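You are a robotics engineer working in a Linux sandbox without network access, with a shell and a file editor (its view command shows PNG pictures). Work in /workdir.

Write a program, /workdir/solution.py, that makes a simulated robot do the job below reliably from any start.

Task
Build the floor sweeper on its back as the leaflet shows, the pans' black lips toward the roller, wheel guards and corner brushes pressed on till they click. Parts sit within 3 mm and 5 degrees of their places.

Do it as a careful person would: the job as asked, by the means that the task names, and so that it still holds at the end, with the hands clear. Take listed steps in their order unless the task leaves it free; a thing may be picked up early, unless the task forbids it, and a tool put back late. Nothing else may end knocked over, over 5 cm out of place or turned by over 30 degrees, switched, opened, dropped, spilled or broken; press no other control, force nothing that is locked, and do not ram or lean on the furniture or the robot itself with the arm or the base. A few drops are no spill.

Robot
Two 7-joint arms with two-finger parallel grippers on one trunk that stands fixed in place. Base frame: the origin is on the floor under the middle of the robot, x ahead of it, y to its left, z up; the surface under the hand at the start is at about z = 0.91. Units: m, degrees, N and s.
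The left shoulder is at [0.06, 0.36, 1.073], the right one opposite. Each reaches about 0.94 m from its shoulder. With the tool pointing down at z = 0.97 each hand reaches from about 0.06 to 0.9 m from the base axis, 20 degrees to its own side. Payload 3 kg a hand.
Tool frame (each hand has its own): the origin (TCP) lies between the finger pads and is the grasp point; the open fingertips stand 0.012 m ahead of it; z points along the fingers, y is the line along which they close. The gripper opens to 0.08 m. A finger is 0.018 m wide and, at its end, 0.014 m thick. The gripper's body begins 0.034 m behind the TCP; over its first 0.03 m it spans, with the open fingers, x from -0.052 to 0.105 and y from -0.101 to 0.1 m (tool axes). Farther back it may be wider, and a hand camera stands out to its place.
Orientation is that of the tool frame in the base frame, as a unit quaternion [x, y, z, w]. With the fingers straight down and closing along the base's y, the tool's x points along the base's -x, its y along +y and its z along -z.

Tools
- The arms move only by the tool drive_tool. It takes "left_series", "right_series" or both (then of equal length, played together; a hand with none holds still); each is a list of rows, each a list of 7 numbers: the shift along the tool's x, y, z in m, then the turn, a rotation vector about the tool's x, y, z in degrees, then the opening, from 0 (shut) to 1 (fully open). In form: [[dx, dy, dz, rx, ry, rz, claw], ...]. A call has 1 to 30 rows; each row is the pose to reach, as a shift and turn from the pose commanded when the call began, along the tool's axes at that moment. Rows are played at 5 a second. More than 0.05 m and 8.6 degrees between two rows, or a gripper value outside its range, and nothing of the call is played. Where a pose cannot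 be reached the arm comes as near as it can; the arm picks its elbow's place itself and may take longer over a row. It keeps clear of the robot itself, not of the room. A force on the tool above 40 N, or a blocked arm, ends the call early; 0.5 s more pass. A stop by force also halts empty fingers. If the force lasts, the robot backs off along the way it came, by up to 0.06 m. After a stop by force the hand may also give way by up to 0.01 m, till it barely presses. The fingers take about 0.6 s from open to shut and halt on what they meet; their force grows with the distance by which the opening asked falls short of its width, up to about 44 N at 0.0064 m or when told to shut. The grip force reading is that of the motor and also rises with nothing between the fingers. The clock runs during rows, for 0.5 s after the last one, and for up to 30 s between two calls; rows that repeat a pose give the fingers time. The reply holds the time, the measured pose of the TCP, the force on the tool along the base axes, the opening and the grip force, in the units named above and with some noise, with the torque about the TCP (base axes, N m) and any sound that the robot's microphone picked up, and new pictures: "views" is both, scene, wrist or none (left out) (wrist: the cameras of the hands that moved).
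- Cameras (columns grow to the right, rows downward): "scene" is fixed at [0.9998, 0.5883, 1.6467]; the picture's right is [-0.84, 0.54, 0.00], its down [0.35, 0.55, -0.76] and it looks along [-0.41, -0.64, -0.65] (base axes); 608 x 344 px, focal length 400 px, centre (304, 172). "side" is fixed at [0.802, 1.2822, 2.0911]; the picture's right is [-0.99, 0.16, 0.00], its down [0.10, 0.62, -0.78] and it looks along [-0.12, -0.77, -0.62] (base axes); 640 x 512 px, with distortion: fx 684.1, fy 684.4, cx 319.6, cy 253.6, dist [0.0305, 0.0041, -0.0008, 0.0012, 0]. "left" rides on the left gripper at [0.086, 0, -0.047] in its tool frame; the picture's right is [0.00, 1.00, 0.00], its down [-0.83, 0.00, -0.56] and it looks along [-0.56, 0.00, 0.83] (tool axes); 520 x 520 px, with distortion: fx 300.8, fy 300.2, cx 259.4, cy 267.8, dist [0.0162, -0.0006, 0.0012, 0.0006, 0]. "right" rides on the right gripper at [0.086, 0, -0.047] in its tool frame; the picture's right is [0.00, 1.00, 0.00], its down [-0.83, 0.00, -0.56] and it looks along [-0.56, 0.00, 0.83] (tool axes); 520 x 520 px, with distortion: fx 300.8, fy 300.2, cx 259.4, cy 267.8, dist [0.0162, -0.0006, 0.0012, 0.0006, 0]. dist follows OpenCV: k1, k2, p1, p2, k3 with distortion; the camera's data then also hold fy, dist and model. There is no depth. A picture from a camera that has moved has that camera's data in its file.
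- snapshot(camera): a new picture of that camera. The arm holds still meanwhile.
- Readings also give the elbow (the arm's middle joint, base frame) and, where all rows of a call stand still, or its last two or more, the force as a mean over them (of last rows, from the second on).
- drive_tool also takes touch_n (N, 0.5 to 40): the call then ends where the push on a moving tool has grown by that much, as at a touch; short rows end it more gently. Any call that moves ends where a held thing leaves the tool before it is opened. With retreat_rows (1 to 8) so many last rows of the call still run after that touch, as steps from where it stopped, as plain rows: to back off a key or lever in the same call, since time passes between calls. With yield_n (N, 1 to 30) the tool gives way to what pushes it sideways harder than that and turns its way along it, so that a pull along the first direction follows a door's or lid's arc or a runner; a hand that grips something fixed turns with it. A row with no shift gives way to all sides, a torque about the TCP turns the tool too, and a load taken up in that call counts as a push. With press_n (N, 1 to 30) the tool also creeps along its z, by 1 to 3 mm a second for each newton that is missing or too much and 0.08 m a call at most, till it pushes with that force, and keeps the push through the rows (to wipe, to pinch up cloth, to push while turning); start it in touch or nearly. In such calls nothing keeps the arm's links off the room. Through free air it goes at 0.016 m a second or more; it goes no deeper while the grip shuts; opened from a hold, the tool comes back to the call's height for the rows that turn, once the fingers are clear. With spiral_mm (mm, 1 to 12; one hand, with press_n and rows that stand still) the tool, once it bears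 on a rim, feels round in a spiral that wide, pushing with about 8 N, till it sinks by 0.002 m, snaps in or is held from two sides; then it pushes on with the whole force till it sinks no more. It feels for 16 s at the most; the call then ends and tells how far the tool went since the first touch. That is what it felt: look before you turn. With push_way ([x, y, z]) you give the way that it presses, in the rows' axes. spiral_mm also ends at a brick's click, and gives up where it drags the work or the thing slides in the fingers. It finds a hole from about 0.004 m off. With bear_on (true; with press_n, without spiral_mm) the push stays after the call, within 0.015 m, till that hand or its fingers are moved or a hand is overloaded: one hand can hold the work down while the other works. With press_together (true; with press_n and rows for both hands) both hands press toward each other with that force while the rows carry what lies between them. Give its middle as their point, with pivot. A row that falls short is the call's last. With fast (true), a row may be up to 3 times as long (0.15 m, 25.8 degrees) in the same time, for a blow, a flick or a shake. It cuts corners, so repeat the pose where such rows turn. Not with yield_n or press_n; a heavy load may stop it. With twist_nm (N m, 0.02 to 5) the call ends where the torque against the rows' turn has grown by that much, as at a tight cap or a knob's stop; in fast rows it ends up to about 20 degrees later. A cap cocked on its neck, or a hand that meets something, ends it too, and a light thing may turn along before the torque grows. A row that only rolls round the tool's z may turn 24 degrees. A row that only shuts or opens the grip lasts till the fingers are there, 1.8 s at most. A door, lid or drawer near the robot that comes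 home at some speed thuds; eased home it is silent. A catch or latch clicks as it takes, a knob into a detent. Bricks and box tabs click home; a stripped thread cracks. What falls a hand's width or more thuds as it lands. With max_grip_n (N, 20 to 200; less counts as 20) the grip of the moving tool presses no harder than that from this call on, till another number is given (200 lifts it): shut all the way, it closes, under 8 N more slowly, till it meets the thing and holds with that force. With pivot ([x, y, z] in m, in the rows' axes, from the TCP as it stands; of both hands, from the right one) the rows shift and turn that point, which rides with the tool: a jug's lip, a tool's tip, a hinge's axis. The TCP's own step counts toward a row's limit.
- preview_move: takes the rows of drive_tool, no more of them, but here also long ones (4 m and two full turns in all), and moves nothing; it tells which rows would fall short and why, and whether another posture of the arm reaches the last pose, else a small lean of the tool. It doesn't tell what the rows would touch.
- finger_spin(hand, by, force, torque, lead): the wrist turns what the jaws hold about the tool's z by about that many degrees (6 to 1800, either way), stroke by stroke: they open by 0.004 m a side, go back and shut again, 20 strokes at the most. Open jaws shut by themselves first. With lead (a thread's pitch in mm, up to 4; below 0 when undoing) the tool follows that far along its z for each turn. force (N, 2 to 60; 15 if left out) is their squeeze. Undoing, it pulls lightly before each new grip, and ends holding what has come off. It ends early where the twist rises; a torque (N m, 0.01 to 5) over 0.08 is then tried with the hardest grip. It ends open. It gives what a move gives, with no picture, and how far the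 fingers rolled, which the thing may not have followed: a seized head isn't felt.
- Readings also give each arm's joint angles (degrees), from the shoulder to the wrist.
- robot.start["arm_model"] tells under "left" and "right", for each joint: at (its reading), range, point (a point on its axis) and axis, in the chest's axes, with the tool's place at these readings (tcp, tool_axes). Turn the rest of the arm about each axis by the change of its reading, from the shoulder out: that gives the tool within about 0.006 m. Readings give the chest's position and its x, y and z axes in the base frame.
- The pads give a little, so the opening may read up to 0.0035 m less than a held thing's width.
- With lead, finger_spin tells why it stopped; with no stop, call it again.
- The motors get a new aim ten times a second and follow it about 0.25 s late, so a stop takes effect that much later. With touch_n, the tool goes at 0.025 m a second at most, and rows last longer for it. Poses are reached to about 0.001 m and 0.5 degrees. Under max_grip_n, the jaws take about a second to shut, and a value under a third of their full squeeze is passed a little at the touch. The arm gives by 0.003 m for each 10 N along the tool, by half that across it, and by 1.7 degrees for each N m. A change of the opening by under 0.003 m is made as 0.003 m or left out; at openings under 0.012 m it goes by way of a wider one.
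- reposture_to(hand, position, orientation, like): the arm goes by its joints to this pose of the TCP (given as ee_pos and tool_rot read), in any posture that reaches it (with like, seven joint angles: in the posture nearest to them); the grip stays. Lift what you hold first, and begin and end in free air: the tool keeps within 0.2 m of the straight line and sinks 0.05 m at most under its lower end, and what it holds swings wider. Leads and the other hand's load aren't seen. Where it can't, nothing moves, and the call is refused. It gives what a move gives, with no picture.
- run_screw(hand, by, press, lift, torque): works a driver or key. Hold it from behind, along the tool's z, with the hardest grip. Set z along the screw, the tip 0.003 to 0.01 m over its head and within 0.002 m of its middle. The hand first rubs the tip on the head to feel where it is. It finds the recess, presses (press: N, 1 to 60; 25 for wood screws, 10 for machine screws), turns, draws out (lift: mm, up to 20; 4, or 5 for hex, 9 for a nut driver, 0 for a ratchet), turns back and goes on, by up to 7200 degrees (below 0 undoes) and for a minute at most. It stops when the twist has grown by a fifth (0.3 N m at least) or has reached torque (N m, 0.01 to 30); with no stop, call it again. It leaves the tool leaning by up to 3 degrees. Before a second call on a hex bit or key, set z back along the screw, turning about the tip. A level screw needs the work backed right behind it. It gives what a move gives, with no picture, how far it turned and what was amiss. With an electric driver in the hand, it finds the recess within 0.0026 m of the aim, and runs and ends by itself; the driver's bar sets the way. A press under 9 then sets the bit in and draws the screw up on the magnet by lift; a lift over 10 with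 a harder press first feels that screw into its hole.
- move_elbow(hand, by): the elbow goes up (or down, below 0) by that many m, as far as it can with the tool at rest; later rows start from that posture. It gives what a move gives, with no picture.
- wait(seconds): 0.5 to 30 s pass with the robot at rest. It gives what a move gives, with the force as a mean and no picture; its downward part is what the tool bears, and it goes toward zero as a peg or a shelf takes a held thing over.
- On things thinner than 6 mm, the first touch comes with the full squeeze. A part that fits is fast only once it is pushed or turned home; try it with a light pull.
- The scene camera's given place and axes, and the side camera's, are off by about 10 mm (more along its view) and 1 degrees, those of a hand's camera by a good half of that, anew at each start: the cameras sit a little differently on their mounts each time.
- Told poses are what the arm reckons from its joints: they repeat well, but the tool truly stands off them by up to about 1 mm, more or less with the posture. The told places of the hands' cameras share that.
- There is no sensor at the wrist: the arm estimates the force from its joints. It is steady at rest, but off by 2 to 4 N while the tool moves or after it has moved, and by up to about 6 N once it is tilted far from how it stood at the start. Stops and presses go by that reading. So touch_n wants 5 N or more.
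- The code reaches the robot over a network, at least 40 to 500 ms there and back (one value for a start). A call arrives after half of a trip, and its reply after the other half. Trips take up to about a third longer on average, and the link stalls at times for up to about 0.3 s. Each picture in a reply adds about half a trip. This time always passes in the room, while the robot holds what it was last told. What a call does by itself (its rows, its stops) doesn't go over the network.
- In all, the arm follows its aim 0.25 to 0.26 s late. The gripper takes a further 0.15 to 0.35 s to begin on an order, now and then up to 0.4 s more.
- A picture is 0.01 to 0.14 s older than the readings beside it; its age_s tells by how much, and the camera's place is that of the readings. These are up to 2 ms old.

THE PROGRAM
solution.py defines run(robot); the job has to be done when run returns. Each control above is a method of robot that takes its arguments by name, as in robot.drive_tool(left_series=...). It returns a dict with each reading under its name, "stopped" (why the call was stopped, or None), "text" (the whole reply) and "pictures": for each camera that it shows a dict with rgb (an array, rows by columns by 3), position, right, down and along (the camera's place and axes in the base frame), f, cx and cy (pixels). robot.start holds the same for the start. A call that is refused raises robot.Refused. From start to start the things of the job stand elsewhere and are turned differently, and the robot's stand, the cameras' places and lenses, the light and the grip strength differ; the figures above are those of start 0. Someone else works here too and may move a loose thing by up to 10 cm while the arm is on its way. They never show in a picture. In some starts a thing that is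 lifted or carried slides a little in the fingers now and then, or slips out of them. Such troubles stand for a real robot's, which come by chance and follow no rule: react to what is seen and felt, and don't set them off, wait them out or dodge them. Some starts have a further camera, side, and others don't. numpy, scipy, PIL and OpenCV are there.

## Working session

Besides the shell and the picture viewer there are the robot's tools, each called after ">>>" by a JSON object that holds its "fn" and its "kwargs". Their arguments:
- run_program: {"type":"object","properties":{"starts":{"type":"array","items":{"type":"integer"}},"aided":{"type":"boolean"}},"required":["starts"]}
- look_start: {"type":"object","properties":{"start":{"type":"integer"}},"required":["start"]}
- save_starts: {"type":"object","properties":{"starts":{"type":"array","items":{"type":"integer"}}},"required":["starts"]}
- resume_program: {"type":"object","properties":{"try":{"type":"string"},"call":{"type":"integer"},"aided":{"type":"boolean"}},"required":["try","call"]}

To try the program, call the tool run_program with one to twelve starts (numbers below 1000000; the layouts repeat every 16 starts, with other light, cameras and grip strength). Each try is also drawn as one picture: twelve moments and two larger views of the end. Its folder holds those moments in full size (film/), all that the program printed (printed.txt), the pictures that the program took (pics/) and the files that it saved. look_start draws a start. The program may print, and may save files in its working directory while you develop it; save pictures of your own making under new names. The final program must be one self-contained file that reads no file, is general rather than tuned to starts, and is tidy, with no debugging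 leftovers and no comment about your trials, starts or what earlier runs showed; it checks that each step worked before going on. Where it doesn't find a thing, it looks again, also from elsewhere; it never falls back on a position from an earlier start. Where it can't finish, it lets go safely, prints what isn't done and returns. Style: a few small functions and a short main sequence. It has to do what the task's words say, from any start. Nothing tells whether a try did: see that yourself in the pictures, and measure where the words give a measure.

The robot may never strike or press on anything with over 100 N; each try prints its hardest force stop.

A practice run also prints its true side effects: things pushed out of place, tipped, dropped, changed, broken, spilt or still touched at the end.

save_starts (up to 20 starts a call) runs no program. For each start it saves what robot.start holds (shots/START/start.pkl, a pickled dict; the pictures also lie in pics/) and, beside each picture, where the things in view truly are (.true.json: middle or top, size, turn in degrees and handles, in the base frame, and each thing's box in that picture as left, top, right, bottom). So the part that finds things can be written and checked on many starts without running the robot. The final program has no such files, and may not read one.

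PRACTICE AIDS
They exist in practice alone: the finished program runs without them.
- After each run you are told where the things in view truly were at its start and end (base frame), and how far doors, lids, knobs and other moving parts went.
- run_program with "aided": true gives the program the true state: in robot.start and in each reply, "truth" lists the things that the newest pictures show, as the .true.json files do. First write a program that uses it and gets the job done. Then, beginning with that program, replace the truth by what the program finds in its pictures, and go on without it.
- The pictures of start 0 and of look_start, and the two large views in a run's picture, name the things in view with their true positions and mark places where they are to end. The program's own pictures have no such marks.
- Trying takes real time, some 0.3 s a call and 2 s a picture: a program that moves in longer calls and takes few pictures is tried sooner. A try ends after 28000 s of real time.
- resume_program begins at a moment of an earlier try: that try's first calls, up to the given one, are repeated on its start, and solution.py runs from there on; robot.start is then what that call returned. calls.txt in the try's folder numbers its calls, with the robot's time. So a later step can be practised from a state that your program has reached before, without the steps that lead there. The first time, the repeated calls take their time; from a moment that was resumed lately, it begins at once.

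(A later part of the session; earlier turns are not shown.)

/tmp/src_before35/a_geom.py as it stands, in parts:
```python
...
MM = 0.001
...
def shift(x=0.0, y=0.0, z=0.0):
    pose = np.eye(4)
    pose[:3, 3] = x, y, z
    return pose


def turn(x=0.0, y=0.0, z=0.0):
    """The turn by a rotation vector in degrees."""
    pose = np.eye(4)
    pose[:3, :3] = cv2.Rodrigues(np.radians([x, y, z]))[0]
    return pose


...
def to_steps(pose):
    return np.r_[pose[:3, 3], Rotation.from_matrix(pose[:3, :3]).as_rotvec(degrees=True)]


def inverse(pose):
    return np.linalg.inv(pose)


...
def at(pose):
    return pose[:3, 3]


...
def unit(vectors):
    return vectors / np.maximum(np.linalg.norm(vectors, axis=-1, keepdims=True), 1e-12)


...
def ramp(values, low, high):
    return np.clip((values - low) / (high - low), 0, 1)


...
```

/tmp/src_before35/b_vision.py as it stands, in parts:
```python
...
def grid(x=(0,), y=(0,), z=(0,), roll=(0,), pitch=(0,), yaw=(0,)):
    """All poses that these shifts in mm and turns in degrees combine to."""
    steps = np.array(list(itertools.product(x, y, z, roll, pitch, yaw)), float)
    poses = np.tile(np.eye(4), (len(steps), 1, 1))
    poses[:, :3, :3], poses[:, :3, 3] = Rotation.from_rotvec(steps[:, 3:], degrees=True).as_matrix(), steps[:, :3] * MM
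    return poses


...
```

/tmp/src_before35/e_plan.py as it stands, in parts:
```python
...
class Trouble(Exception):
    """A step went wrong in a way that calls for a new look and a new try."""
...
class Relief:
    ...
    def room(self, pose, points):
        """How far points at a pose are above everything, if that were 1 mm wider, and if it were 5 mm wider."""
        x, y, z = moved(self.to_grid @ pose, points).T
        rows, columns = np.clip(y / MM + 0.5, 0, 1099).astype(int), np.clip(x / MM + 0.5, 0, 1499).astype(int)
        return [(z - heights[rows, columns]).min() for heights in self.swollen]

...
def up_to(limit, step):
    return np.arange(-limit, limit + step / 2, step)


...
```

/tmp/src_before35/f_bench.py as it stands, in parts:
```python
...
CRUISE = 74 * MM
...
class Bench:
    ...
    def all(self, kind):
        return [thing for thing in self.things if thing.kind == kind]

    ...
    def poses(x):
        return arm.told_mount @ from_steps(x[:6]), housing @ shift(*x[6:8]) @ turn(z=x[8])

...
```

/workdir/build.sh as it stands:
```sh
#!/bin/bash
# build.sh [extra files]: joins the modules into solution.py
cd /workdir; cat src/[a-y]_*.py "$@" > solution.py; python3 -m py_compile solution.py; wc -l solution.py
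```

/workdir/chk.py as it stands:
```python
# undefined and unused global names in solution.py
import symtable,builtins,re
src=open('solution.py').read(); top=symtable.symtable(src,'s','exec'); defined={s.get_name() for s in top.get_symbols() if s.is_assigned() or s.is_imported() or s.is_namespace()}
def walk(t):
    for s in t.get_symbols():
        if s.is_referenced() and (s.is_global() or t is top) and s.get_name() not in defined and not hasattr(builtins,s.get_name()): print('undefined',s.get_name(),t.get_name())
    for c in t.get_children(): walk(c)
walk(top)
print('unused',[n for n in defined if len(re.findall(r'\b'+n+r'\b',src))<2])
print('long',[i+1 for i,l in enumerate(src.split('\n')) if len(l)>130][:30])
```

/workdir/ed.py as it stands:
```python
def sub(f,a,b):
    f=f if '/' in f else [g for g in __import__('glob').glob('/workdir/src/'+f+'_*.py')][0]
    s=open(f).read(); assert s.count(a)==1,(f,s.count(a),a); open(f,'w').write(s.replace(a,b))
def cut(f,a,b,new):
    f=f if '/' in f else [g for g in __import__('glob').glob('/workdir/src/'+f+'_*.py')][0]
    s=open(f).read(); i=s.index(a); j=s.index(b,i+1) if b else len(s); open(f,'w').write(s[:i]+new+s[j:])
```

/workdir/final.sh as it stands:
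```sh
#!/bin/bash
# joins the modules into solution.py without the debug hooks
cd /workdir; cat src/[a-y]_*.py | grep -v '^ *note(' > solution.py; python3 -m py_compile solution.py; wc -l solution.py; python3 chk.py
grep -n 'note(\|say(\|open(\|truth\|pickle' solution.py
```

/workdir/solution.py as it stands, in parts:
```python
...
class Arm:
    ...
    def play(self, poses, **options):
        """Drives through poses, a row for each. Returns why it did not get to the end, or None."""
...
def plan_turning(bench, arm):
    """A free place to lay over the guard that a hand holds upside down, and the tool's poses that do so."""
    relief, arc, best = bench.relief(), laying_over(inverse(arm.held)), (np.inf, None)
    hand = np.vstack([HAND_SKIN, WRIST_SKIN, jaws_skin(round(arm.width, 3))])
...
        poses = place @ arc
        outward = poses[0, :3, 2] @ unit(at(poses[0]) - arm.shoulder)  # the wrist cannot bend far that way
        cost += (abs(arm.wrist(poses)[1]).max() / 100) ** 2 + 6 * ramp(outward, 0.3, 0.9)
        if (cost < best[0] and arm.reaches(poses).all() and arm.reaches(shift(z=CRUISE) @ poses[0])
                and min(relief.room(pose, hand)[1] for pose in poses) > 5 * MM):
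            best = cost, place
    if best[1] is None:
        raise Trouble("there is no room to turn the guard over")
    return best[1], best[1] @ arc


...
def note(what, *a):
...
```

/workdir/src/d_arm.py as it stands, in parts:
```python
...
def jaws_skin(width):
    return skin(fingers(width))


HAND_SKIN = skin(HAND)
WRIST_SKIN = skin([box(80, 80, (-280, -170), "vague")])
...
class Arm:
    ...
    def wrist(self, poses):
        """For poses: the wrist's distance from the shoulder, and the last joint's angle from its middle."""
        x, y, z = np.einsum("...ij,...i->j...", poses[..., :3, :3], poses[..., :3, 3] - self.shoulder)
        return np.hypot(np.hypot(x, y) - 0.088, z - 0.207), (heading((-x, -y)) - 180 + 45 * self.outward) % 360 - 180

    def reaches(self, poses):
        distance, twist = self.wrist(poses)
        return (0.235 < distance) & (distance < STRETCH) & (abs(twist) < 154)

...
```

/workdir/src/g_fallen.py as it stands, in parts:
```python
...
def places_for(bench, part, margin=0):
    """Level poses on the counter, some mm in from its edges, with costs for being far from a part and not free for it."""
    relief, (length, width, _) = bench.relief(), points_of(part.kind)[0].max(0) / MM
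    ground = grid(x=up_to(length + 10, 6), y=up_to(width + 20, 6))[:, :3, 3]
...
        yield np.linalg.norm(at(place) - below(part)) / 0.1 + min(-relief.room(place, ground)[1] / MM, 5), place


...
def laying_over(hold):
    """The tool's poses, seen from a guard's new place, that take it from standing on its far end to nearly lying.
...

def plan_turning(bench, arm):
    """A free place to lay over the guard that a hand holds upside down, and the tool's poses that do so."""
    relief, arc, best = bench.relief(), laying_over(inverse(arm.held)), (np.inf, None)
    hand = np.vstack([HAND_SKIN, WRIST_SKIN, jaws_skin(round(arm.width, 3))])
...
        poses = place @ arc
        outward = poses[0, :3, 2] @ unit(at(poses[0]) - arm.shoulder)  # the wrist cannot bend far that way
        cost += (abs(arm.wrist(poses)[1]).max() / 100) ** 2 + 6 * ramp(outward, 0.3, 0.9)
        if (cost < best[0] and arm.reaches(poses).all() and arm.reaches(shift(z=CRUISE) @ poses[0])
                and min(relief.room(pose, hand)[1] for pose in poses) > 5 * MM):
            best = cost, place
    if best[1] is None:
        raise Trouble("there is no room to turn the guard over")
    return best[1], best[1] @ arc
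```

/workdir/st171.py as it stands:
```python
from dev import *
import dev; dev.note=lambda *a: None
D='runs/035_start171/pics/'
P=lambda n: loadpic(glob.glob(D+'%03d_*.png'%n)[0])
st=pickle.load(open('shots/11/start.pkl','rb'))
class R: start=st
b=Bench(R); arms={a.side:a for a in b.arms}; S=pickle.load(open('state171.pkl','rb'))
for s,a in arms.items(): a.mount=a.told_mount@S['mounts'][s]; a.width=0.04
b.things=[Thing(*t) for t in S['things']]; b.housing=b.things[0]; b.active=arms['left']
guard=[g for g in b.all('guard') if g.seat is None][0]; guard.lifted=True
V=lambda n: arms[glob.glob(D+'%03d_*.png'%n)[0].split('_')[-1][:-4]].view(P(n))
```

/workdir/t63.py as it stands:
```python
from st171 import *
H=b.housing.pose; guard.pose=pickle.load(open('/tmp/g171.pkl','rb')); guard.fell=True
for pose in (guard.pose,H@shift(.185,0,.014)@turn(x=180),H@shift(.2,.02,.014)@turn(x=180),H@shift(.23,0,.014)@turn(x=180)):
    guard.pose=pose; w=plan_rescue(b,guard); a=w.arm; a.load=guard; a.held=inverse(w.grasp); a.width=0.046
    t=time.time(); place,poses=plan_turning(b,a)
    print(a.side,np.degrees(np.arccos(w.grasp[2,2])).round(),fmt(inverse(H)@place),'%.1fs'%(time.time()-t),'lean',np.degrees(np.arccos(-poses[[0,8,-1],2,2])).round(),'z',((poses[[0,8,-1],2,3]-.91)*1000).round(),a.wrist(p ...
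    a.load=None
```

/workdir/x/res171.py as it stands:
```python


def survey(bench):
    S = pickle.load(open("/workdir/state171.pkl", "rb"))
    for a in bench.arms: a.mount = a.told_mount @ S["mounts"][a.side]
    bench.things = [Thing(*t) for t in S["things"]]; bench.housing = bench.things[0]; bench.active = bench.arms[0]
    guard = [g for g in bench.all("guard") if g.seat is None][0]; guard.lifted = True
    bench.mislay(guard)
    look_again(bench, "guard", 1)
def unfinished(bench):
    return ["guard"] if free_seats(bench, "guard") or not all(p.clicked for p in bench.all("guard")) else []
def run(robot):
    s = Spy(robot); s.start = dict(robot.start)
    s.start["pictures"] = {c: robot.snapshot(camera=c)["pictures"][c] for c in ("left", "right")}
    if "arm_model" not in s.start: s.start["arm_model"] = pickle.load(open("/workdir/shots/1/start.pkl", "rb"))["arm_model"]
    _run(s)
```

```bash
cd /workdir && grep -v "^views\|^review\|find housing" runs/037_start171/log.txt | cut -c1-230 | head -40
cat > x/res171c.py <<'E'
_holds = end_holds
def end_holds():
    (w, poses, costs), = _holds()
    keep = poses[:, 2, 2] > np.cos(np.radians(21))
    return [(w, poses[keep], costs[keep])]
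E
./build.sh x/debug.py x/res171.py x/res171c.py
```

```text
fallen guard [2, 3, 4, 5] round (183, -7, 0) 0.75(181, 5, 7) r-179 0.75(181, 5, 7) r-179 0.75(181, 5, 7) r-179 0.70(181, 5, 7) r-179 T [((182, 4, 7), 180)]
top left [501.9 -43.3 935.5 | 145.02 106.63 -0.00] [-0.3 0.7 -1.1 | 0.09 0.07 0.06] True
fallen guard [13, 14, 15, 16] round (156, 2, 0) 0.66(158, 2, 7) r-179 0.66(158, 2, 7) r-179 0.66(158, 2, 7) r-179 0.66(158, 2, 7) r-179 T [((160, 2, 7), 180)]
plan guard None inf None None None None Nudge(skew=0, rake=0)
slide left [-0.5 -0.0 -12.0 | 3.69 0.42 169.96] [-0.045  0.002  0.   ]
top left [516.7 -25.2 935.5 | 151.71 96.87 -0.00] [0.1 0.1 -1.1 | 0.06 -0.10 -0.23] True
slid [-16.0 -40.8 -1.1 | -0.10 -0.06 -0.23] [2.4, -0.1, 6.5]
TROUBLE the guard could not be gripped where it lay [185.8 -34.7 41.2 | -24.22 178.11 0.03] 0.0
fallen guard [24, 25, 26, 27] round (172, -16, 0) 0.77(186, -33, 6) r-179 0.77(186, -33, 6) r-179 0.77(186, -33, 6) r-179 0.77(186, -33, 6) r-179 T [((160, 2, 7), 180)]
plan guard left 3.9209 47 [0.0 0.0 0.0 | 0.00 0.00 0.00] [0.0 80.0 -5.0 | 35.18 35.18 -84.92] None Nudge(skew=0, rake=0)
   k33 locate guard 0.86 [-0.3 0.1 -0.4 | -0.21 0.03 0.06] T[-22 -37   0]
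reached [-0.5 0.2 0.1 | -0.06 0.05 0.20] False
gripped guard 0.0465 29.3 [-0.5 0.0 0.0 | 0.08 0.03 0.14]
   k34 hold guard 0.87 [1.3 1.0 0.2 | 0.05 0.01 0.31] T[ 1  0 -1]
   k35 hold guard 0.86 [1.3 1.0 0.5 | 0.02 0.10 0.33] T[ 1  0 -1]
turning [-240.0 -20.0 -0.0 | -0.00 0.00 150.00] [-0.0 80.4 -4.6 | 35.20 35.20 -84.92]
stood [0.2 0.0 0.6 | 0.19 0.04 -0.06] [0.2, 0.7, -1.7] [-19.0, 27.4, 26.5, 92.4, 45.2, 50.4, -93.5]
laid None [0.7 -0.5 0.7 | -0.09 -0.16 0.02] [0.3, 0.3, -1.5] 0.0465
TROUBLE the guard had to be turned over [-286.3 -100.6 77.3 | -83.21 144.41 10.90] 0.0535
fallen guard [38, 39, 40, 41] round (-240, -20, -1) 0.98(-237, -10, 6) r0 0.98(-237, -10, 6) r0 0.98(-237, -10, 6) r0 0.98(-237, -10, 6) r0 T [((-236, -10, 6), 0), ((-105, 0, 47), 0)]
plan guard left 1.0717 32.5 [0.0 0.0 0.0 | 0.00 0.00 0.00] [0.0 0.0 19.0 | 0.00 180.00 0.00] [105.5 0.0 40.0 | 0.00 0.00 0.00] Nudge(skew=0, rake=0)
   k47 locate guard 0.91 [-0.2 0.2 0.2 | -0.05 0.27 -0.01] T[-1  0  0]
reached [-0.5 -0.1 0.3 | -0.18 -0.03 -0.38] False
gripped guard 0.0317 29.2 [-0.6 -0.0 0.3 | -0.18 -0.03 -0.38]
   k48 hold guard 0.93 [0.1 0.4 0.1 | 0.10 0.01 -0.08] T[-2  0  0]
   k49 hold guard 0.93 [0.1 0.5 0.1 | 0.05 -0.00 -0.13] T[-2  0  0]
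   k50 hold guard 0.79 [0.1 0.7 0.0 | -0.03 -0.00 -0.16] T[1 0 0]
   k51 hold guard 0.79 [0.1 0.7 0.1 | -0.02 0.03 -0.16] T[1 0 0]
   k52 foll housing 0.60 [-0.6 -0.8 -0.1 | 0.00 0.03 -0.06] T[ 2  1 -1]
down [-0.1 0.5 9.7 | 0.10 0.22 -0.24] [0.3, 0.7, 0.2] [-0.34, 0.0, 0.02]
      STOP 874.2 stopped in row 10 (left hand): it sank and bears again, or is held from two sides; the commanded pose is now the measured one
      SPIRAL ['the left tool went since the first touch: [-0.0023, -0.0005, -0.0077]', 'stopped in row 10 (left hand): it sank and bears again, or is held from two sides; the commanded pose is now the measured one']
spiral [1.6 -0.7 2.0 | 0.36 0.22 -0.24] 0.0317
   k53 foll housing 0.73 [0.1 0.2 0.1 | -0.01 -0.01 -0.22] T[ 1  0 -1]
   k54 judge guard 0.74 [0.2 0.1 1.7 | -0.04 0.33 -0.26] T[ 1 -1 -1]
seat guard 0.74 True
top left [549.2 17.2 975.9 | 138.33 115.17 -0.00] [-0.5 0.0 -2.1 | -0.16 0.01 -0.05] True
      HEARD snap
pressed 22 [-0.7 -0.0 -0.7 | -0.32 0.03 -0.05] [-4.8, 2.7, 22.1]
short [0.4 -0.1 12.5 | 0.23 -0.02 -0.00]
2046 solution.py
```

>>> {"fn": "resume_program", "kwargs": {"try": "035_start171", "call": 227, "aided": true}}

```text
start 171: the program ran to its end; ended at 867 s after 88 calls; force stops 1, the hardest at 40 N; side effects: none; picture: runs/038_start171/film.png
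truly, at the start (base frame, m): red sweeper housing middle [0.613, 0.096, 0.934], turned -131.0 degrees; yellow comb middle [0.831, 0.239, 0.914], turned -126.0 degrees; brush roller middle [0.874, 0.182, 0.94], turned -137.0 degrees; grey dust pan middle [0.75, 0.353, 0.934], turned -135.0 degrees; grey dust pan middle [0.782, 0.281, 0.934], turned -135.0 degrees; sweeper wheel middle [0.3, -0.062, 0.942], turned -134.0 degrees; sweeper wheel middle [0.355, -0.115, 0.942], turned -134.0 degrees; sweeper wheel middle [0.409, -0.168, 0.942], turned -134.0 degrees; sweeper wheel middle [0.464, -0.221, 0.942], turned -134.0 degrees; black wheel guard middle [0.49, -0.038, 0.917], turned -134.0 degrees; black wheel guard middle [0.421, -0.071, 0.917], turned -133.0 degrees; corner brush middle [0.76, -0.007, 0.922], turned 1.0 degrees; corner brush middle [0.518, -0.166, 0.922], turned 52.0 degrees; corner brush middle [0.716, -0.057, 0.922], turned 26.0 degrees; corner brush middle [0.577, -0.196, 0.922], turned 138.0 degrees; wheel rack middle [0.383, -0.142, 0.928], turned -134.0 degrees
truly, at the end (base frame, m): red sweeper housing middle [0.616, 0.098, 0.934], turned -132.0 degrees; brush roller middle [0.617, 0.098, 0.945], turned -132.0 degrees; grey dust pan middle [0.573, 0.137, 0.938], turned 48.0 degrees; grey dust pan middle [0.659, 0.058, 0.938], turned -132.0 degrees; sweeper wheel middle [0.645, 0.215, 0.942], turned -132.0 degrees; sweeper wheel middle [0.502, 0.058, 0.942], turned -132.0 degrees; sweeper wheel middle [0.73, 0.137, 0.942], turned -131.0 degrees; sweeper wheel middle [0.587, -0.02, 0.942], turned -132.0 degrees; black wheel guard middle [0.545, 0.019, 0.957], turned 46.0 degrees; black wheel guard middle [0.687, 0.176, 0.957], turned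 -132.0 degrees; corner brush middle [0.76, -0.007, 0.922], turned 1.0 degrees; corner brush middle [0.518, -0.166, 0.922], turned 52.0 degrees; corner brush middle [0.716, -0.057, 0.922], turned 26.0 degrees; corner brush middle [0.577, -0.196, 0.922], turned 138.0 degrees
truly, parts that move: top sink unit drawer slides from 0 (shut) to 475 (open) mm: 0 at the start, 0 to 0 on the way, 0 at the end; soap dispenser pump slides from 0 (shut) to 13 (open) mm: -0 at the start, -0 to -0 on the way, -0 at the end
looking again: the left arm was stopped on its way: stopped in row 4 (left hand): the force on the tool passed its limit at 40 N (the readings are from after the stop); the commanded pose is now the measured one
looking again: the guard had to be turned over
the sweeper is built
```

```bash
cd /workdir && grep -v "^views\|^review\|find housing" runs/038_start171/log.txt | cut -c1-330 | grep -v "^left_\|^right_\|^chest"; grep "left_" runs/038_start171/log.txt
```

```text
fallen guard [2, 3, 4, 5] round (183, -7, 0) 0.74(181, 5, 7) r-179 0.74(181, 5, 7) r-179 0.74(181, 5, 7) r-179 0.66(181, 5, 7) r-179 T [((182, 5, 7), 180)]
plan guard left 7.5628 47 [0.0 0.0 0.0 | 0.00 0.00 0.00] [0.0 80.0 -5.0 | 15.69 -15.69 89.00] None Nudge(skew=0, rake=0)
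   k11 locate guard 0.88 [0.1 -0.9 0.1 | 0.04 0.16 0.19] T[ 1  1 -1]
reached [0.3 0.0 -0.3 | -0.03 0.18 0.00] False
gripped guard 0.0462 29.2 [0.1 -0.3 -0.3 | -0.03 0.18 0.00]
   k12 hold guard 0.83 [-0.0 -3.1 -0.4 | 0.12 -0.00 0.40] T[ 1  4 -1]
   k13 hold guard 0.86 [0.0 -0.1 -0.9 | 0.02 0.12 0.25] T[ 1  1 -1]
turning [180.0 0.0 0.0 | 0.00 0.00 -60.00] [0.0 80.1 -5.3 | 15.55 -15.55 89.02]
      STOP 628.5 stopped in row 4 (left hand): the force on the tool passed its limit at 40 N (the readings are from after the stop); the commanded pose is now the measured one
stuck [35.7 -0.4 -10.5 | 0.05 0.08 -0.37] clock: 628.5
left joints allow a turn about the tool's z of: [160.0, -170.0]
stops so far: 1, the hardest at 40 N
stopped in row 4 (left hand): the force on the tool passed its limit at 40 N (the readings are from after the stop); the commanded pose is now the measured one
TROUBLE the left arm was stopped on its way: stopped in row 4 (left hand): the force on the tool passed its limit at 40 N (the readings are from after the stop); the commanded pose is now the measured one [118.9 -35.8 220.2 | 27.70 -101.92 20.87] 0.0462
down [0.7 -0.1 0.2 | 0.68 0.29 -0.04] [0.2, 0.3, 4.0] [-0.43, -0.33, -0.14]
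fallen guard [16, 17, 18, 19] round (181, 6, 0) 0.74(183, 1, 7) r179 0.74(183, 1, 7) r179 0.74(183, 1, 7) r179 0.74(183, 1, 7) r179 T [((183, 0, 7), 180)]
plan guard left 7.949 47 [0.0 0.0 0.0 | 0.00 0.00 0.00] [0.0 80.0 -5.0 | 15.69 15.69 -89.00] None Nudge(skew=0, rake=0)
   k25 locate guard 0.74 [-0.2 0.3 -0.8 | 0.18 0.04 0.09] T[1 0 0]
reached [0.3 0.3 -0.4 | 0.22 0.17 0.18] False
gripped guard 0.0462 29.4 [0.2 -0.2 -0.6 | 0.41 0.14 -0.26]
   k26 hold guard 0.81 [1.8 1.3 0.1 | 0.08 0.01 0.54] T[1 0 0]
   k27 hold guard 0.84 [1.8 1.3 0.3 | 0.02 0.11 0.60] T[1 0 0]
turning [-240.0 -20.0 0.0 | 0.00 -0.00 150.00] [0.0 80.0 -5.6 | 15.80 15.80 -88.99]
stood [1.2 0.1 -0.5 | -0.05 -0.13 -0.25] [0.4, 2.3, -1.9] [-20.4, 29.3, 23.3, 95.6, 77.4, 59.6, -118.5]
laid None [0.1 1.4 1.1 | -0.34 0.14 0.26] [0.5, 0.2, 0.3] 0.0465
TROUBLE the guard had to be turned over [-287.1 -99.6 76.3 | -83.20 144.73 11.36] 0.0545
fallen guard [30, 31, 32, 33] round (-240, -20, 0) 0.98(-236, -7, 7) r0 0.98(-236, -7, 7) r0 0.98(-236, -7, 7) r0 0.98(-236, -7, 7) r0 T [((-234, -8, 7), 0), ((-104, 1, 47), 0)]
plan guard left 1.072 32.5 [0.0 0.0 0.0 | 0.00 0.00 0.00] [0.0 0.0 19.0 | 0.00 180.00 0.00] [105.5 0.0 40.0 | 0.00 0.00 0.00] Nudge(skew=0, rake=0)
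   k39 locate guard 0.93 [0.1 -0.1 0.1 | -0.02 0.23 0.05] T[-2  0  0]
reached [-0.1 0.5 -0.2 | -0.13 -0.09 -0.17] False
gripped guard 0.0317 28.7 [-0.2 0.4 0.2 | -0.13 -0.09 -0.17]
   k40 hold guard 0.91 [0.1 0.5 0.2 | 0.01 -0.04 -0.03] T[-2  0  0]
   k41 hold guard 0.98 [-0.1 0.6 0.4 | 0.04 0.04 -0.00] T[-1  0  0]
   k42 hold guard 0.79 [0.1 0.4 0.2 | 0.05 -0.01 0.08] T[0 0 0]
   k43 hold guard 0.79 [-0.2 0.5 0.4 | 0.07 0.09 0.08] T[0 0 0]
   k44 foll housing 0.57 [-0.5 -0.3 0.1 | -0.01 -0.05 -0.16] T[ 2  0 -1]
down [-0.2 0.4 15.9 | 0.15 0.14 -0.27] [0.4, -0.2, 1.1] [-0.17, 0.02, -0.02]
      STOP 841.6 stopped in row 10 (left hand): it sank and bears again, or is held from two sides; the commanded pose is now the measured one
      SPIRAL ['the left tool went since the first touch: [-0.0025, -0.002, -0.0068]', 'stops so far: 1, the hardest at 40 N', 'stopped in row 10 (left hand): it sank and bears again, or is held from two sides; the commanded pose is now the measured one']
spiral [2.9 -0.3 8.8 | -0.52 0.32 -2.17] 0.0317
      STOP 846.7 stopped in row 10 (left hand): it sank and bears again, or is held from two sides; the commanded pose is now the measured one
      SPIRAL ['the left tool went since the first touch: [-0.0017, 0.0035, -0.0079]', 'stops so far: 1, the hardest at 40 N', 'stopped in row 10 (left hand): it sank and bears again, or is held from two sides; the commanded pose is now the measured one']
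spiral [1.4 -3.2 0.5 | 0.82 0.21 -2.68] 0.0317
   k45 foll housing 0.69 [-0.8 -0.8 0.2 | -0.01 -0.04 -1.27] T[ 1  0 -1]
   k46 judge guard 0.76 [0.7 0.3 1.6 | 0.06 0.39 -1.14] T[ 0 -1 -1]
seat guard 0.76 True
top left [545.9 20.5 976.2 | 105.89 145.56 -0.00] [-0.5 0.1 -1.9 | 0.19 -0.13 -0.05] True
      HEARD snap
pressed 22 [-0.9 0.6 -0.5 | -0.13 -0.19 -0.05] [-4.8, 2.1, 22.4]
short [0.8 -0.4 11.4 | 0.23 0.12 0.16]
left_ee_pos: [0.5113, 0.0299, 1.13]
left_tool_rot: [0.607, 0.508, 0.472, -0.389]
left_contact_force: [0.7, -0.2, 5.8]
left_torque: [-0.72, 0.44, -0.4]
left_width: 0.0462
left_grip_force: 29.3
left_joint angles: [35.7, 31.5, 26.1, 82.7, -63.0, 129.2, -46.1]
left_elbow: [0.2241, 0.197, 1.3041]
```

```bash
cd /workdir && cat > e39.py <<'E'
from ed import *
cut('g','def plan_turning(bench, arm):',None,'''def plan_turning(bench, arm):
    """A free place to lay over the guard that a hand holds upside down, and the tool's poses that do so."""
    relief, arc, best = bench.relief(), laying_over(inverse(arm.held)), (np.inf, None)
    hand, strip = np.vstack([HAND_SKIN, WRIST_SKIN, jaws_skin(round(arm.width, 3))]), grid(x=up_to(24, 6), y=up_to(108, 6))[:, :3, 3]
    for cost, place in places_for(bench, arm.load, 30):
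        poses = place @ arc
        outward = poses[0, :3, 2] @ unit(at(poses[0]) - arm.shoulder)  # the wrist cannot bend far that way
        cost += (abs(arm.wrist(poses)[1]).max() / 100) ** 2 + 6 * ramp(outward, 0.3, 0.9)
        if (cost < best[0] and arm.reaches(poses).all() and arm.reaches(shift(z=CRUISE) @ poses[0])
                and relief.room(place, strip)[1] > -2 * MM and min(relief.room(pose, hand)[1] for pose in poses) > 5 * MM):
            best = cost, place
    if best[1] is None:
        raise Trouble("there is no room to turn the guard over")
    return best[1], best[1] @ arc
''')
E
python3 e39.py && cat > t66.py <<'E'
from st171 import *
H=b.housing.pose; guard.fell=True
for name,HH in (('171',H),('172',shift(0.44,0.471,0.91)@turn(z=-90+180)),('166',shift(0.723,0.059,0.91)@turn(z=-138))):
    HH=HH if HH[:2,1]@at(HH)[:2]>0 else HH@turn(z=180)
    M=HH@inverse(b.housing.pose)
    for t in b.things: t.pose=M@t.pose
    guard.pose=HH@shift(.19,0,.014)@turn(x=180)
    for a in b.arms:
        for lean in (20,30,45):
            for cam in (90,-90):
                a.load=guard; a.width=0.046; a.held=inverse(shift(0,.08,-.005)@turn(x=lean)@turn(z=cam))
                try:
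                    place,poses=plan_turning(b,a); s=to_steps(inverse(HH)@place)
                    r='(%.0f,%.0f) yaw %.0f out %.2f twist %.0f'%(s[0]*1000,s[1]*1000,s[5],poses[0,:3,2]@unit(at(poses[0])-a.shoulder),abs(a.wrist(poses)[1]).max())
                except Trouble as t: r='NONE'
                print(name,a.side,lean,cam,r); a.load=None
E
python3 t66.py
```

```text
171 left 20 90 (210,20) yaw -150 out 0.83 twist 92
171 left 20 -90 (-240,-20) yaw 150 out 0.48 twist 39
171 left 30 90 (210,-20) yaw -30 out -0.80 twist 23
171 left 30 -90 (-240,-20) yaw 150 out 0.45 twist 35
171 left 45 90 (180,0) yaw -0 out -0.78 twist 48
171 left 45 -90 (180,0) yaw -0 out -0.78 twist 134
171 right 20 90 (180,-20) yaw 180 out 0.30 twist 51
171 right 20 -90 (180,-20) yaw 180 out 0.30 twist 137
171 right 30 90 (180,-20) yaw 180 out 0.28 twist 54
171 right 30 -90 (180,0) yaw -0 out -0.10 twist 69
171 right 45 90 (180,0) yaw 180 out 0.26 twist 59
171 right 45 -90 (180,0) yaw -0 out -0.08 twist 69
172 left 20 90 (-240,-20) yaw 30 out -0.93 twist 33
172 left 20 -90 (-240,-20) yaw 150 out 0.38 twist 44
172 left 30 90 (210,-20) yaw -30 out -0.87 twist 33
172 left 30 -90 (180,0) yaw 0 out -0.89 twist 127
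172 left 45 90 (210,-20) yaw -30 out -0.75 twist 33
172 left 45 -90 (180,0) yaw 0 out -0.76 twist 127
172 right 20 90 (180,-20) yaw 180 out 0.53 twist 65
172 right 20 -90 (180,-20) yaw 180 out 0.53 twist 128
172 right 30 90 (210,-20) yaw -30 out 0.08 twist 138
172 right 30 -90 (210,-20) yaw -30 out 0.08 twist 54
172 right 45 90 (180,-20) yaw 180 out 0.42 twist 69
172 right 45 -90 (210,-20) yaw -30 out 0.07 twist 54
166 left 20 90 (210,20) yaw -150 out 0.90 twist 106
166 left 20 -90 (180,0) yaw 180 out 0.95 twist 33
166 left 30 90 (210,20) yaw -150 out 0.84 twist 106
166 left 30 -90 (180,0) yaw 180 out 0.89 twist 33
166 left 45 90 (210,20) yaw -150 out 0.71 twist 106
166 left 45 -90 (180,0) yaw 180 out 0.75 twist 33
166 right 20 90 (180,0) yaw 180 out 0.31 twist 51
166 right 20 -90 (180,0) yaw 180 out 0.31 twist 135
166 right 30 90 (180,0) yaw 180 out 0.29 twist 54
166 right 30 -90 (180,0) yaw -0 out -0.10 twist 67
166 right 45 90 (180,0) yaw 180 out 0.24 twist 58
166 right 45 -90 (180,0) yaw -0 out -0.09 twist 67
```

```bash
cd /workdir && ./build.sh x/debug.py x/res171.py x/res171c.py
```

```text
2046 solution.py
```

>>> {"fn": "resume_program", "kwargs": {"try": "035_start171", "call": 227, "aided": true}}

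```text
start 171: the program ran to its end; ended at 736 s after 61 calls; force stops 0; side effects: none; picture: runs/039_start171/film.png
truly, at the start (base frame, m): red sweeper housing middle [0.613, 0.096, 0.934], turned -131.0 degrees; yellow comb middle [0.831, 0.239, 0.914], turned -126.0 degrees; brush roller middle [0.874, 0.182, 0.94], turned -137.0 degrees; grey dust pan middle [0.75, 0.353, 0.934], turned -135.0 degrees; grey dust pan middle [0.782, 0.281, 0.934], turned -135.0 degrees; sweeper wheel middle [0.3, -0.062, 0.942], turned -134.0 degrees; sweeper wheel middle [0.355, -0.115, 0.942], turned -134.0 degrees; sweeper wheel middle [0.409, -0.168, 0.942], turned -134.0 degrees; sweeper wheel middle [0.464, -0.221, 0.942], turned -134.0 degrees; black wheel guard middle [0.49, -0.038, 0.917], turned -134.0 degrees; black wheel guard middle [0.421, -0.071, 0.917], turned -133.0 degrees; corner brush middle [0.76, -0.007, 0.922], turned 1.0 degrees; corner brush middle [0.518, -0.166, 0.922], turned 52.0 degrees; corner brush middle [0.716, -0.057, 0.922], turned 26.0 degrees; corner brush middle [0.577, -0.196, 0.922], turned 138.0 degrees; wheel rack middle [0.383, -0.142, 0.928], turned -134.0 degrees
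truly, at the end (base frame, m): red sweeper housing middle [0.615, 0.096, 0.934], turned -131.0 degrees; brush roller middle [0.616, 0.096, 0.945], turned -131.0 degrees; grey dust pan middle [0.571, 0.135, 0.938], turned 49.0 degrees; grey dust pan middle [0.659, 0.058, 0.938], turned -131.0 degrees; sweeper wheel middle [0.642, 0.214, 0.942], turned -131.0 degrees; sweeper wheel middle [0.502, 0.056, 0.942], turned -131.0 degrees; sweeper wheel middle [0.729, 0.138, 0.942], turned -130.0 degrees; sweeper wheel middle [0.59, -0.021, 0.942], turned -131.0 degrees; black wheel guard middle [0.546, 0.017, 0.957], turned -131.0 degrees; black wheel guard middle [0.685, 0.176, 0.957], turned -131.0 degrees; corner brush middle [0.76, -0.007, 0.922], turned 1.0 degrees; corner brush middle [0.518, -0.166, 0.922], turned 52.0 degrees; corner brush middle [0.716, -0.057, 0.922], turned 26.0 degrees; corner brush middle [0.577, -0.196, 0.922], turned 138.0 degrees
truly, parts that move: top sink unit drawer slides from 0 (shut) to 475 (open) mm: 0 at the start, 0 to 0 on the way, 0 at the end
looking again: the guard had to be turned over
the sweeper is built
```

```bash
cd /workdir && grep -v "^views\|^review\|find housing\| hold guard" runs/039_start171/log.txt | cut -c1-250 | head -30
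cat > x/res171d.py <<'E'
_rescue = plan_rescue
def plan_rescue(bench, part):
    arms = bench.arms; bench.arms = [a for a in arms if a.side == "right"]
    way = _rescue(bench, part); bench.arms = arms
    return way
E
./build.sh x/debug.py x/res171.py x/res171d.py
```

```text
fallen guard [2, 3, 4, 5] round (183, -7, 0) 0.75(181, 5, 7) r-179 0.75(181, 5, 7) r-179 0.75(181, 5, 7) r-179 0.70(181, 5, 7) r-179 T [((182, 4, 7), 180)]
plan guard left 7.5592 47 [0.0 0.0 0.0 | 0.00 0.00 0.00] [0.0 80.0 -5.0 | 15.69 -15.69 89.00] None Nudge(skew=0, rake=0)
   k11 locate guard 0.88 [0.0 -1.3 0.3 | 0.05 0.15 0.21] T[ 1  2 -1]
reached [-0.7 -0.2 0.1 | 0.03 0.09 0.10] False
gripped guard 0.0462 29.3 [-0.6 -0.2 0.2 | 0.03 0.09 0.10]
turning [210.0 20.0 0.0 | 0.00 -0.00 -150.00] [-0.0 79.3 -5.0 | 15.62 -15.62 89.01]
stood [-1.3 -0.3 0.1 | 0.07 0.04 0.21] [0.8, 0.9, 0.9] [21.6, 11.1, 26.3, 119.5, -119.1, 43.4, -47.9]
laid None [-0.6 0.4 1.0 | -0.24 -0.17 -0.01] [0.4, 0.4, -0.8] 0.0465
TROUBLE the guard had to be turned over [256.3 -59.0 76.4 | -83.48 -144.54 -11.17] 0.0535
fallen guard [16, 17, 18, 19] round (210, 20, 0) 0.88(205, 30, 7) r0 0.88(205, 30, 7) r0 0.88(205, 30, 7) r0 0.88(205, 30, -3) r179 T [((206, 30, 7), 0)]
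plan guard left 1.0118 32.5 [0.0 0.0 0.0 | 0.00 0.00 180.00] [0.0 0.0 19.0 | 0.00 180.00 0.00] [105.5 0.0 40.0 | 0.00 0.00 0.00] Nudge(skew=0, rake=0)
   k25 locate guard 1.00 [-0.3 0.4 0.3 | 0.05 -0.23 0.01] T[0 1 0]
reached [0.1 -0.4 0.3 | 0.08 0.12 0.13] False
gripped guard 0.0317 29.4 [0.1 -0.4 0.1 | 0.08 0.12 0.21]
SLID [0.7 0.5 -5.7 | 0.06 0.42 0.33]
   k30 foll housing 0.67 [-0.6 -0.2 0.1 | -0.02 -0.04 -0.04] T[ 2  0 -1]
down [0.2 -0.2 9.6 | -0.23 0.12 -0.14] [1.4, -0.1, 0.2] [-0.24, 0.1, 0.05]
      STOP 714.1 stopped in row 10 (left hand): it sank and bears again, or is held from two sides; the commanded pose is now the measured one
      SPIRAL ['the left tool went since the first touch: [-0.0021, -0.001, -0.0077]', 'stopped in row 10 (left hand): it sank and bears again, or is held from two sides; the commanded pose is now the measured one']
spiral [2.3 -0.6 1.7 | 0.12 0.33 -0.14] 0.0314
   k31 foll housing 0.75 [0.3 -0.4 0.1 | -0.00 0.04 -0.15] T[ 1  0 -1]
   k32 judge guard 0.75 [0.5 0.2 1.5 | 0.03 0.38 0.31] T[ 1  0 -1]
seat guard 0.75 True
top left [547.1 18.1 976.1 | 138.73 114.70 -0.00] [0.5 0.4 -1.7 | -0.00 0.00 -0.03] True
      HEARD snap
pressed 22 [0.2 0.9 -0.6 | -0.16 0.02 -0.12] [-4.6, 4.8, 21.6]
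short [-0.4 -0.5 12.2 | 0.06 -0.01 -0.05]
2046 solution.py
```

>>> {"fn": "resume_program", "kwargs": {"try": "035_start171", "call": 227, "aided": true}}

```text
start 171: the program ran to its end; ended at 750 s after 61 calls; force stops 0; side effects: none; picture: runs/040_start171/film.png
truly, at the start (base frame, m): red sweeper housing middle [0.613, 0.096, 0.934], turned -131.0 degrees; yellow comb middle [0.831, 0.239, 0.914], turned -126.0 degrees; brush roller middle [0.874, 0.182, 0.94], turned -137.0 degrees; grey dust pan middle [0.75, 0.353, 0.934], turned -135.0 degrees; grey dust pan middle [0.782, 0.281, 0.934], turned -135.0 degrees; sweeper wheel middle [0.3, -0.062, 0.942], turned -134.0 degrees; sweeper wheel middle [0.355, -0.115, 0.942], turned -134.0 degrees; sweeper wheel middle [0.409, -0.168, 0.942], turned -134.0 degrees; sweeper wheel middle [0.464, -0.221, 0.942], turned -134.0 degrees; black wheel guard middle [0.49, -0.038, 0.917], turned -134.0 degrees; black wheel guard middle [0.421, -0.071, 0.917], turned -133.0 degrees; corner brush middle [0.76, -0.007, 0.922], turned 1.0 degrees; corner brush middle [0.518, -0.166, 0.922], turned 52.0 degrees; corner brush middle [0.716, -0.057, 0.922], turned 26.0 degrees; corner brush middle [0.577, -0.196, 0.922], turned 138.0 degrees; wheel rack middle [0.383, -0.142, 0.928], turned -134.0 degrees
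truly, at the end (base frame, m): red sweeper housing middle [0.616, 0.096, 0.934], turned -131.0 degrees; yellow comb middle [0.616, 0.097, 0.918], turned -131.0 degrees; brush roller middle [0.617, 0.097, 0.945], turned -131.0 degrees; grey dust pan middle [0.572, 0.135, 0.938], turned 49.0 degrees; grey dust pan middle [0.66, 0.058, 0.938], turned -131.0 degrees; sweeper wheel middle [0.642, 0.214, 0.942], turned -131.0 degrees; sweeper wheel middle [0.503, 0.056, 0.942], turned -130.0 degrees; sweeper wheel middle [0.729, 0.138, 0.942], turned -130.0 degrees; sweeper wheel middle [0.591, -0.02, 0.942], turned -131.0 degrees; black wheel guard middle [0.547, 0.017, 0.957], turned 49.0 degrees; black wheel guard middle [0.685, 0.176, 0.957], turned -130.0 degrees; corner brush middle [0.76, -0.007, 0.922], turned 1.0 degrees; corner brush middle [0.518, -0.166, 0.922], turned 52.0 degrees; corner brush middle [0.716, -0.057, 0.922], turned 26.0 degrees; corner brush middle [0.577, -0.196, 0.922], turned 138.0 degrees
truly, parts that move: top sink unit drawer slides from 0 (shut) to 475 (open) mm: 0 at the start, 0 to 0 on the way, 0 at the end
looking again: the guard had to be turned over
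the sweeper is built
```

```bash
cd /workdir && grep -v "^views\|^review\|find housing\| hold guard" runs/040_start171/log.txt | cut -c1-250 | head -24; ./final.sh; diff /tmp/solution_034.py solution.py; awk 'length>135' solution.py | wc -l; awk '{ if (length>m) m=length } END {print m}' /tmp/solution_034.py
```

```text
fallen guard [2, 3, 4, 5] round (183, -7, 0) 0.75(181, 5, 7) r-179 0.75(181, 5, 7) r-179 0.75(181, 5, 7) r-179 0.72(181, 5, 7) r-179 T [((182, 4, 7), 180)]
plan guard right 6.4795 47 [0.0 0.0 0.0 | 0.00 0.00 0.00] [0.0 80.0 -5.0 | 27.41 27.41 -86.94] None Nudge(skew=0, rake=0)
   k11 locate guard 0.64 [1.5 -0.6 -0.7 | 0.16 0.01 0.35] T[0 1 0]
reached [0.6 -0.1 -0.5 | -0.04 -0.14 0.16] False
gripped guard 0.0462 29.2 [0.4 -0.1 -0.5 | -0.01 -0.13 0.05]
turning [180.0 0.0 0.0 | 0.00 -0.00 -0.00] [0.0 79.9 -5.7 | 27.31 27.31 -86.96]
stood [0.2 0.0 -0.2 | -0.23 0.02 0.05] [-2.1, 0.8, 1.1] [10.7, 10.4, 15.8, 112.7, 50.4, 89.9, -128.6]
laid None [-0.2 -0.1 -0.2 | 0.42 -0.27 -0.15] [-1.7, -1.2, 0.4] 0.0465
TROUBLE the guard had to be turned over [180.1 92.7 76.7 | 119.19 119.38 -16.30] 0.0535
fallen guard [16, 17, 18, 19] round (178, 0, 0) 0.82(178, -12, -3) r179 0.82(178, -12, -3) r179 0.82(179, -12, 7) r0 0.82(178, -12, -3) r179 T [((178, -13, 7), 0)]
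plan guard right 0.8369 32.5 [0.0 0.0 0.0 | 0.00 0.00 180.00] [0.0 0.0 19.0 | 0.00 180.00 0.00] [105.5 0.0 40.0 | 0.00 0.00 180.00] Nudge(skew=0, rake=0)
   k25 locate guard 0.86 [-0.8 0.1 0.1 | -0.03 -0.11 0.17] T[ 0 -1  0]
reached [-0.3 0.1 0.2 | -0.11 0.25 -0.13] False
gripped guard 0.0317 29.1 [-0.5 0.4 0.1 | 0.04 0.19 -0.03]
   k30 foll housing 0.65 [-0.6 -0.5 0.2 | 0.01 -0.15 0.14] T[ 1 -1 -1]
down [0.2 0.3 1.1 | -0.19 -0.27 0.12] [-1.0, -1.3, 1.3] [-0.02, 0.11, -0.02]
   k31 foll housing 0.81 [0.4 0.1 -0.1 | 0.01 -0.03 -0.02] T[ 0  0 -1]
   k32 judge guard 0.59 [0.1 0.3 1.2 | -0.03 -0.20 0.07] T[ 0 -2 -1]
seat guard 0.59 True
top right [546.9 15.8 976.6 | -114.79 138.64 0.00] [-0.1 -0.3 -1.4 | 0.02 0.16 0.28] True
      HEARD snap
pressed 22 [-0.3 -0.1 -0.1 | 0.23 -0.10 0.28] [-7.0, -3.3, 21.9]
short [0.7 -0.4 11.6 | 0.06 -0.07 0.00]
1928 solution.py
undefined self top
undefined pose top
undefined c top
undefined d top
undefined upper top
unused ['run']
long [1425]
590a591
> WRIST_SKIN = skin([box(80, 80, (-280, -170), "vague")])
1236c1237
<     "guard": Tumble(up_to(40, 4), up_to(40, 8), [up_to(20, 4)], 45),
---
>     "guard": Tumble(up_to(40, 4), up_to(40, 8), [up_to(20, 4), 180 + up_to(20, 4)], 45),
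1265a1267,1287
> def is_overturned_guard(part):
>     return part.kind == "guard" and part.pose[2, 2] < 0
> 
> 
> def core_of(kind):
>     """Some points that lie 2 mm inside a part's edges, from its middle; and that middle."""
>     points, middle = points_of(kind)
>     return (points - 2 * MM * np.sign(points))[::len(points) // 120 + 1], middle
> 
> 
> def turned_over(pose):
>     """A guard's pose with the plate in the same place, and the boss on its other side."""
>     return pose @ about((0, 0, 2 * MM), turn(x=180))
> 
> 
> def way_up(relief, guard, pose):
>     """A guard looks alike from both sides: the pose in which it neither floats nor sinks, in doubt as it last was."""
>     return min((pose, turned_over(pose)), key=lambda way: abs(relief.room(way, np.add(*core_of("guard")))[0] - 2 * MM)
>                - 3 * MM * (way[2, 2] * guard.pose[2, 2] > 0))
> 
> 
1268,1269c1290
<     points, middle = points_of(kind)
<     points = (points - 2 * MM * np.sign(points))[::len(points) // 120 + 1]
---
>     points, middle = core_of(kind)
1315c1336
<     return best
---
>     return best._replace(pose=way_up(relief, part, best.pose)) if kind == "guard" else best
1342a1364,1371
> def end_holds():
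>     """Ways to hold a guard that lies upside down: across one end, with the hand leaning outward."""
>     ways = np.array(list(itertools.product((80, 70), (2.5, 5), range(20, 50, 5), (0, 180), (90, -90))))
>     poses = np.array([turn(z=end) @ shift(0, y * MM, -z * MM) @ turn(x=lean) @ turn(z=yaw)
>                       for y, z, lean, end, yaw in ways])
>     return [(47, poses, (80 - ways[:, 0]) / 20 + ways[:, 1] / 3 + (45 - ways[:, 2]) / 5)]
> 
> 
1346c1375,1376
<     for (width, holds, costs), arm in itertools.product(rescues(part), bench.arms):
---
>     ways = end_holds() if is_overturned_guard(part) else rescues(part)
>     for (width, holds, costs), arm in itertools.product(ways, bench.arms):
1354a1385,1392
> def places_for(bench, part, margin=0):
>     """Level poses on the counter, some mm in from its edges, with costs for being far from a part and not free for it."""
>     relief, (length, width, _) = bench.relief(), points_of(part.kind)[0].max(0) / MM
>     ground = grid(x=up_to(length + 10, 6), y=up_to(width + 20, 6))[:, :3, 3]
>     for place in bench.housing.pose @ grid(x=up_to(270 - margin, 30), y=range(margin - 50, 220, 20), yaw=range(0, 360, 30)):
>         yield np.linalg.norm(at(place) - below(part)) / 0.1 + min(-relief.room(place, ground)[1] / MM, 5), place
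> 
> 
1360,1363c1398
<     ground = grid(x=up_to(points[:, 0].max() / MM + 10, 6), y=up_to(points[:, 1].max() / MM + 20, 6))[:, :3, 3]
<     for place, yaw in itertools.product(bench.housing.pose @ grid(x=up_to(270, 30), y=range(-50, 220, 20)), range(0, 360, 30)):
<         place = place @ turn(z=yaw)
<         cost = np.linalg.norm(at(place) - below(part)) / 0.1 + min(-relief.room(place, ground)[1] / MM, 5)
---
>     for cost, place in places_for(bench, part):
1375a1411,1437
> def laying_over(hold):
>     """The tool's poses, seen from a guard's new place, that take it from standing on its far end to nearly lying.
> 
>     The guard pivots between the fingers all the way; the hand keeps its lean at first and then straightens up.
>     """
>     hold, lean = turn(z=180 * (hold[1, 3] < 0)) @ hold, np.degrees(np.arccos(hold[2, 2]))
>     pivots = {tilt: 85 - tilt + (80 - lean) * ramp(60 - tilt, 0, 50) for tilt in np.linspace(85, 10, 22)}
>     return np.array([about((0, -92 * MM, 0), turn(x=tilt)) @ about(at(hold), turn(x=pivot)) @ hold
>                      for tilt, pivot in pivots.items()])
> 
> 
> def plan_turning(bench, arm):
>     """A free place to lay over the guard that a hand holds upside down, and the tool's poses that do so."""
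>     relief, arc, best = bench.relief(), laying_over(inverse(arm.held)), (np.inf, None)
>     hand, strip = np.vstack([HAND_SKIN, WRIST_SKIN, jaws_skin(round(arm.width, 3))]), grid(x=up_to(24, 6), y=up_to(108, 6))[:, :3, 3]
>     for cost, place in places_for(bench, arm.load, 30):
>         poses = place @ arc
>         outward = poses[0, :3, 2] @ unit(at(poses[0]) - arm.shoulder)  # the wrist cannot bend far that way
>         cost += (abs(arm.wrist(poses)[1]).max() / 100) ** 2 + 6 * ramp(outward, 0.3, 0.9)
>         if (cost < best[0] and arm.reaches(poses).all() and arm.reaches(shift(z=CRUISE) @ poses[0])
>                 and relief.room(place, strip)[1] > -2 * MM and min(relief.room(pose, hand)[1] for pose in poses) > 5 * MM):
>             best = cost, place
>     if best[1] is None:
>         raise Trouble("there is no room to turn the guard over")
>     return best[1], best[1] @ arc
> 
> 
1548a1611,1612
>         if part.kind == "guard" and part.fell:  # its boss may be underneath
>             arm.held = turned_over(arm.held)
1617a1682,1694
> def turn_over(bench, arm):
>     """Stands the held guard on its far end and lays it down the other way up."""
>     part, (place, poses) = arm.load, plan_turning(bench, arm)
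>     bench.travel(arm, shift(z=0.012) @ poses[0])
>     if not arm.move(shift(z=-0.012) @ poses[0], pace=0.002, touch_n=6):
>         raise Trouble("the guard's end does not meet the counter")
>     stopped = arm.play(list(shift(z=at(arm.aim)[2] - at(poses[0])[2]) @ poses), max_grip_n=20)
>     part.pose = place
>     let_go(arm)
>     arm.move(arm.aim, max_grip_n=200)
>     raise Trouble("the guard had to be turned over")
> 
> 
1633c1710,1711
<     height, relief = max(solid.corners[:, 2].max() for solid in SHAPES[part.kind]), bench.relief(part)
---
>     heights, relief = np.add(*points_of(part.kind))[:, 2], bench.relief(part)
>     height = heights.max() if part.pose[2, 2] > 0 else heights.min()
1675c1753
<     relief, ground, points = bench.relief(part), bench.ground(part), np.add(*points_of(part.kind))
---
>     relief, ground, points = bench.relief(part), bench.ground(part), np.add(*core_of(part.kind))
1678,1679c1756,1759
<         if all(arm.reaches(step @ pose) and hazard(step @ pose, jaws_skin(0.0), relief) < np.inf
<                and ground.room(step @ part.pose, points)[0] > -5 * MM for step in (shift(*slide * k / 4) for k in (1, 2, 3, 4))):
---
>         steps = [shift(*slide * k / 4) for k in (1, 2, 3, 4)]
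>         near_edge = moved(inverse(bench.housing.pose), below(part) + slide)[1] < -0.1
>         if not near_edge and all(arm.reaches(step @ pose) and hazard(step @ pose, jaws_skin(0.0), relief) < np.inf
>                                  and ground.room(step @ part.pose, points)[0] > -2 * MM for step in steps):
1776c1856
<     way = NO_PLAN if any(map(is_toppled, loose)) else plan_fitting(bench, loose)
---
>     way = NO_PLAN if any(is_toppled(part) or is_overturned_guard(part) for part in loose) else plan_fitting(bench, loose)
1795c1875
<         return set_upright(bench, way.arm)
---
>         return turn_over(bench, way.arm) if is_overturned_guard(way.part) else set_upright(bench, way.arm)
0
130
```

```bash
cd /workdir && cat > e40.py <<'E'
from ed import *
sub('g','''    hand, strip = np.vstack([HAND_SKIN, WRIST_SKIN, jaws_skin(round(arm.width, 3))]), grid(x=up_to(24, 6), y=up_to(108, 6))[:, :3, 3]
''','''    hand = np.vstack([HAND_SKIN, WRIST_SKIN, jaws_skin(round(arm.width, 3))])
    strip = grid(x=up_to(24, 6), y=up_to(108, 6))[:, :3, 3]
''')
sub('h','''    stopped = arm.play(list(shift(z=at(arm.aim)[2] - at(poses[0])[2]) @ poses), max_grip_n=20)
    note("laid", stopped, ''','''    arm.play(list(shift(z=at(arm.aim)[2] - at(poses[0])[2]) @ poses), max_grip_n=20)
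    note("laid", ''')
sub('h','''"""Stands the held guard on its far end and lays it down the other way up."""''','''"""Stands the held guard on its far end and lays it down the other way up, where it is looked at anew."""''')
E
python3 e40.py; ./final.sh; cp solution.py /tmp/solution_041.py; rm -rf /tmp/src_041; cp -r src /tmp/src_041; python3 t63.py
```

```text
1929 solution.py
undefined self top
undefined pose top
undefined c top
undefined d top
undefined upper top
unused ['run']
long []
left 35.0 [-240.0 -20.0 0.0 | 0.00 -0.00 150.00] 0.8s lean [60. 57. 15.] z [171. 141.  25.] (array([0.58544466, 0.57121927]), array([-28.27918833, -29.68297717])) 0.42767523493940274
left 25.0 [210.0 20.0 0.0 | -0.00 0.00 -150.00] 1.0s lean [70. 66. 15.] z [171. 142.  27.] (array([0.46262082, 0.42867267]), array([-75.78941908, -92.5592747 ])) 0.8023763221334115
right 45.0 [180.0 20.0 -0.0 | 0.00 0.00 -0.00] 0.9s lean [50. 48. 15.] z [171. 142.  27.] (array([0.51608555, 0.51470255]), array([49.24931459, 70.30125079])) -0.10962817457740041
left 25.0 [210.0 20.0 0.0 | -0.00 0.00 -150.00] 0.9s lean [70. 66. 15.] z [171. 142.  27.] (array([0.46262082, 0.42867267]), array([-75.78941908, -92.5592747 ])) 0.8023763221334115
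```

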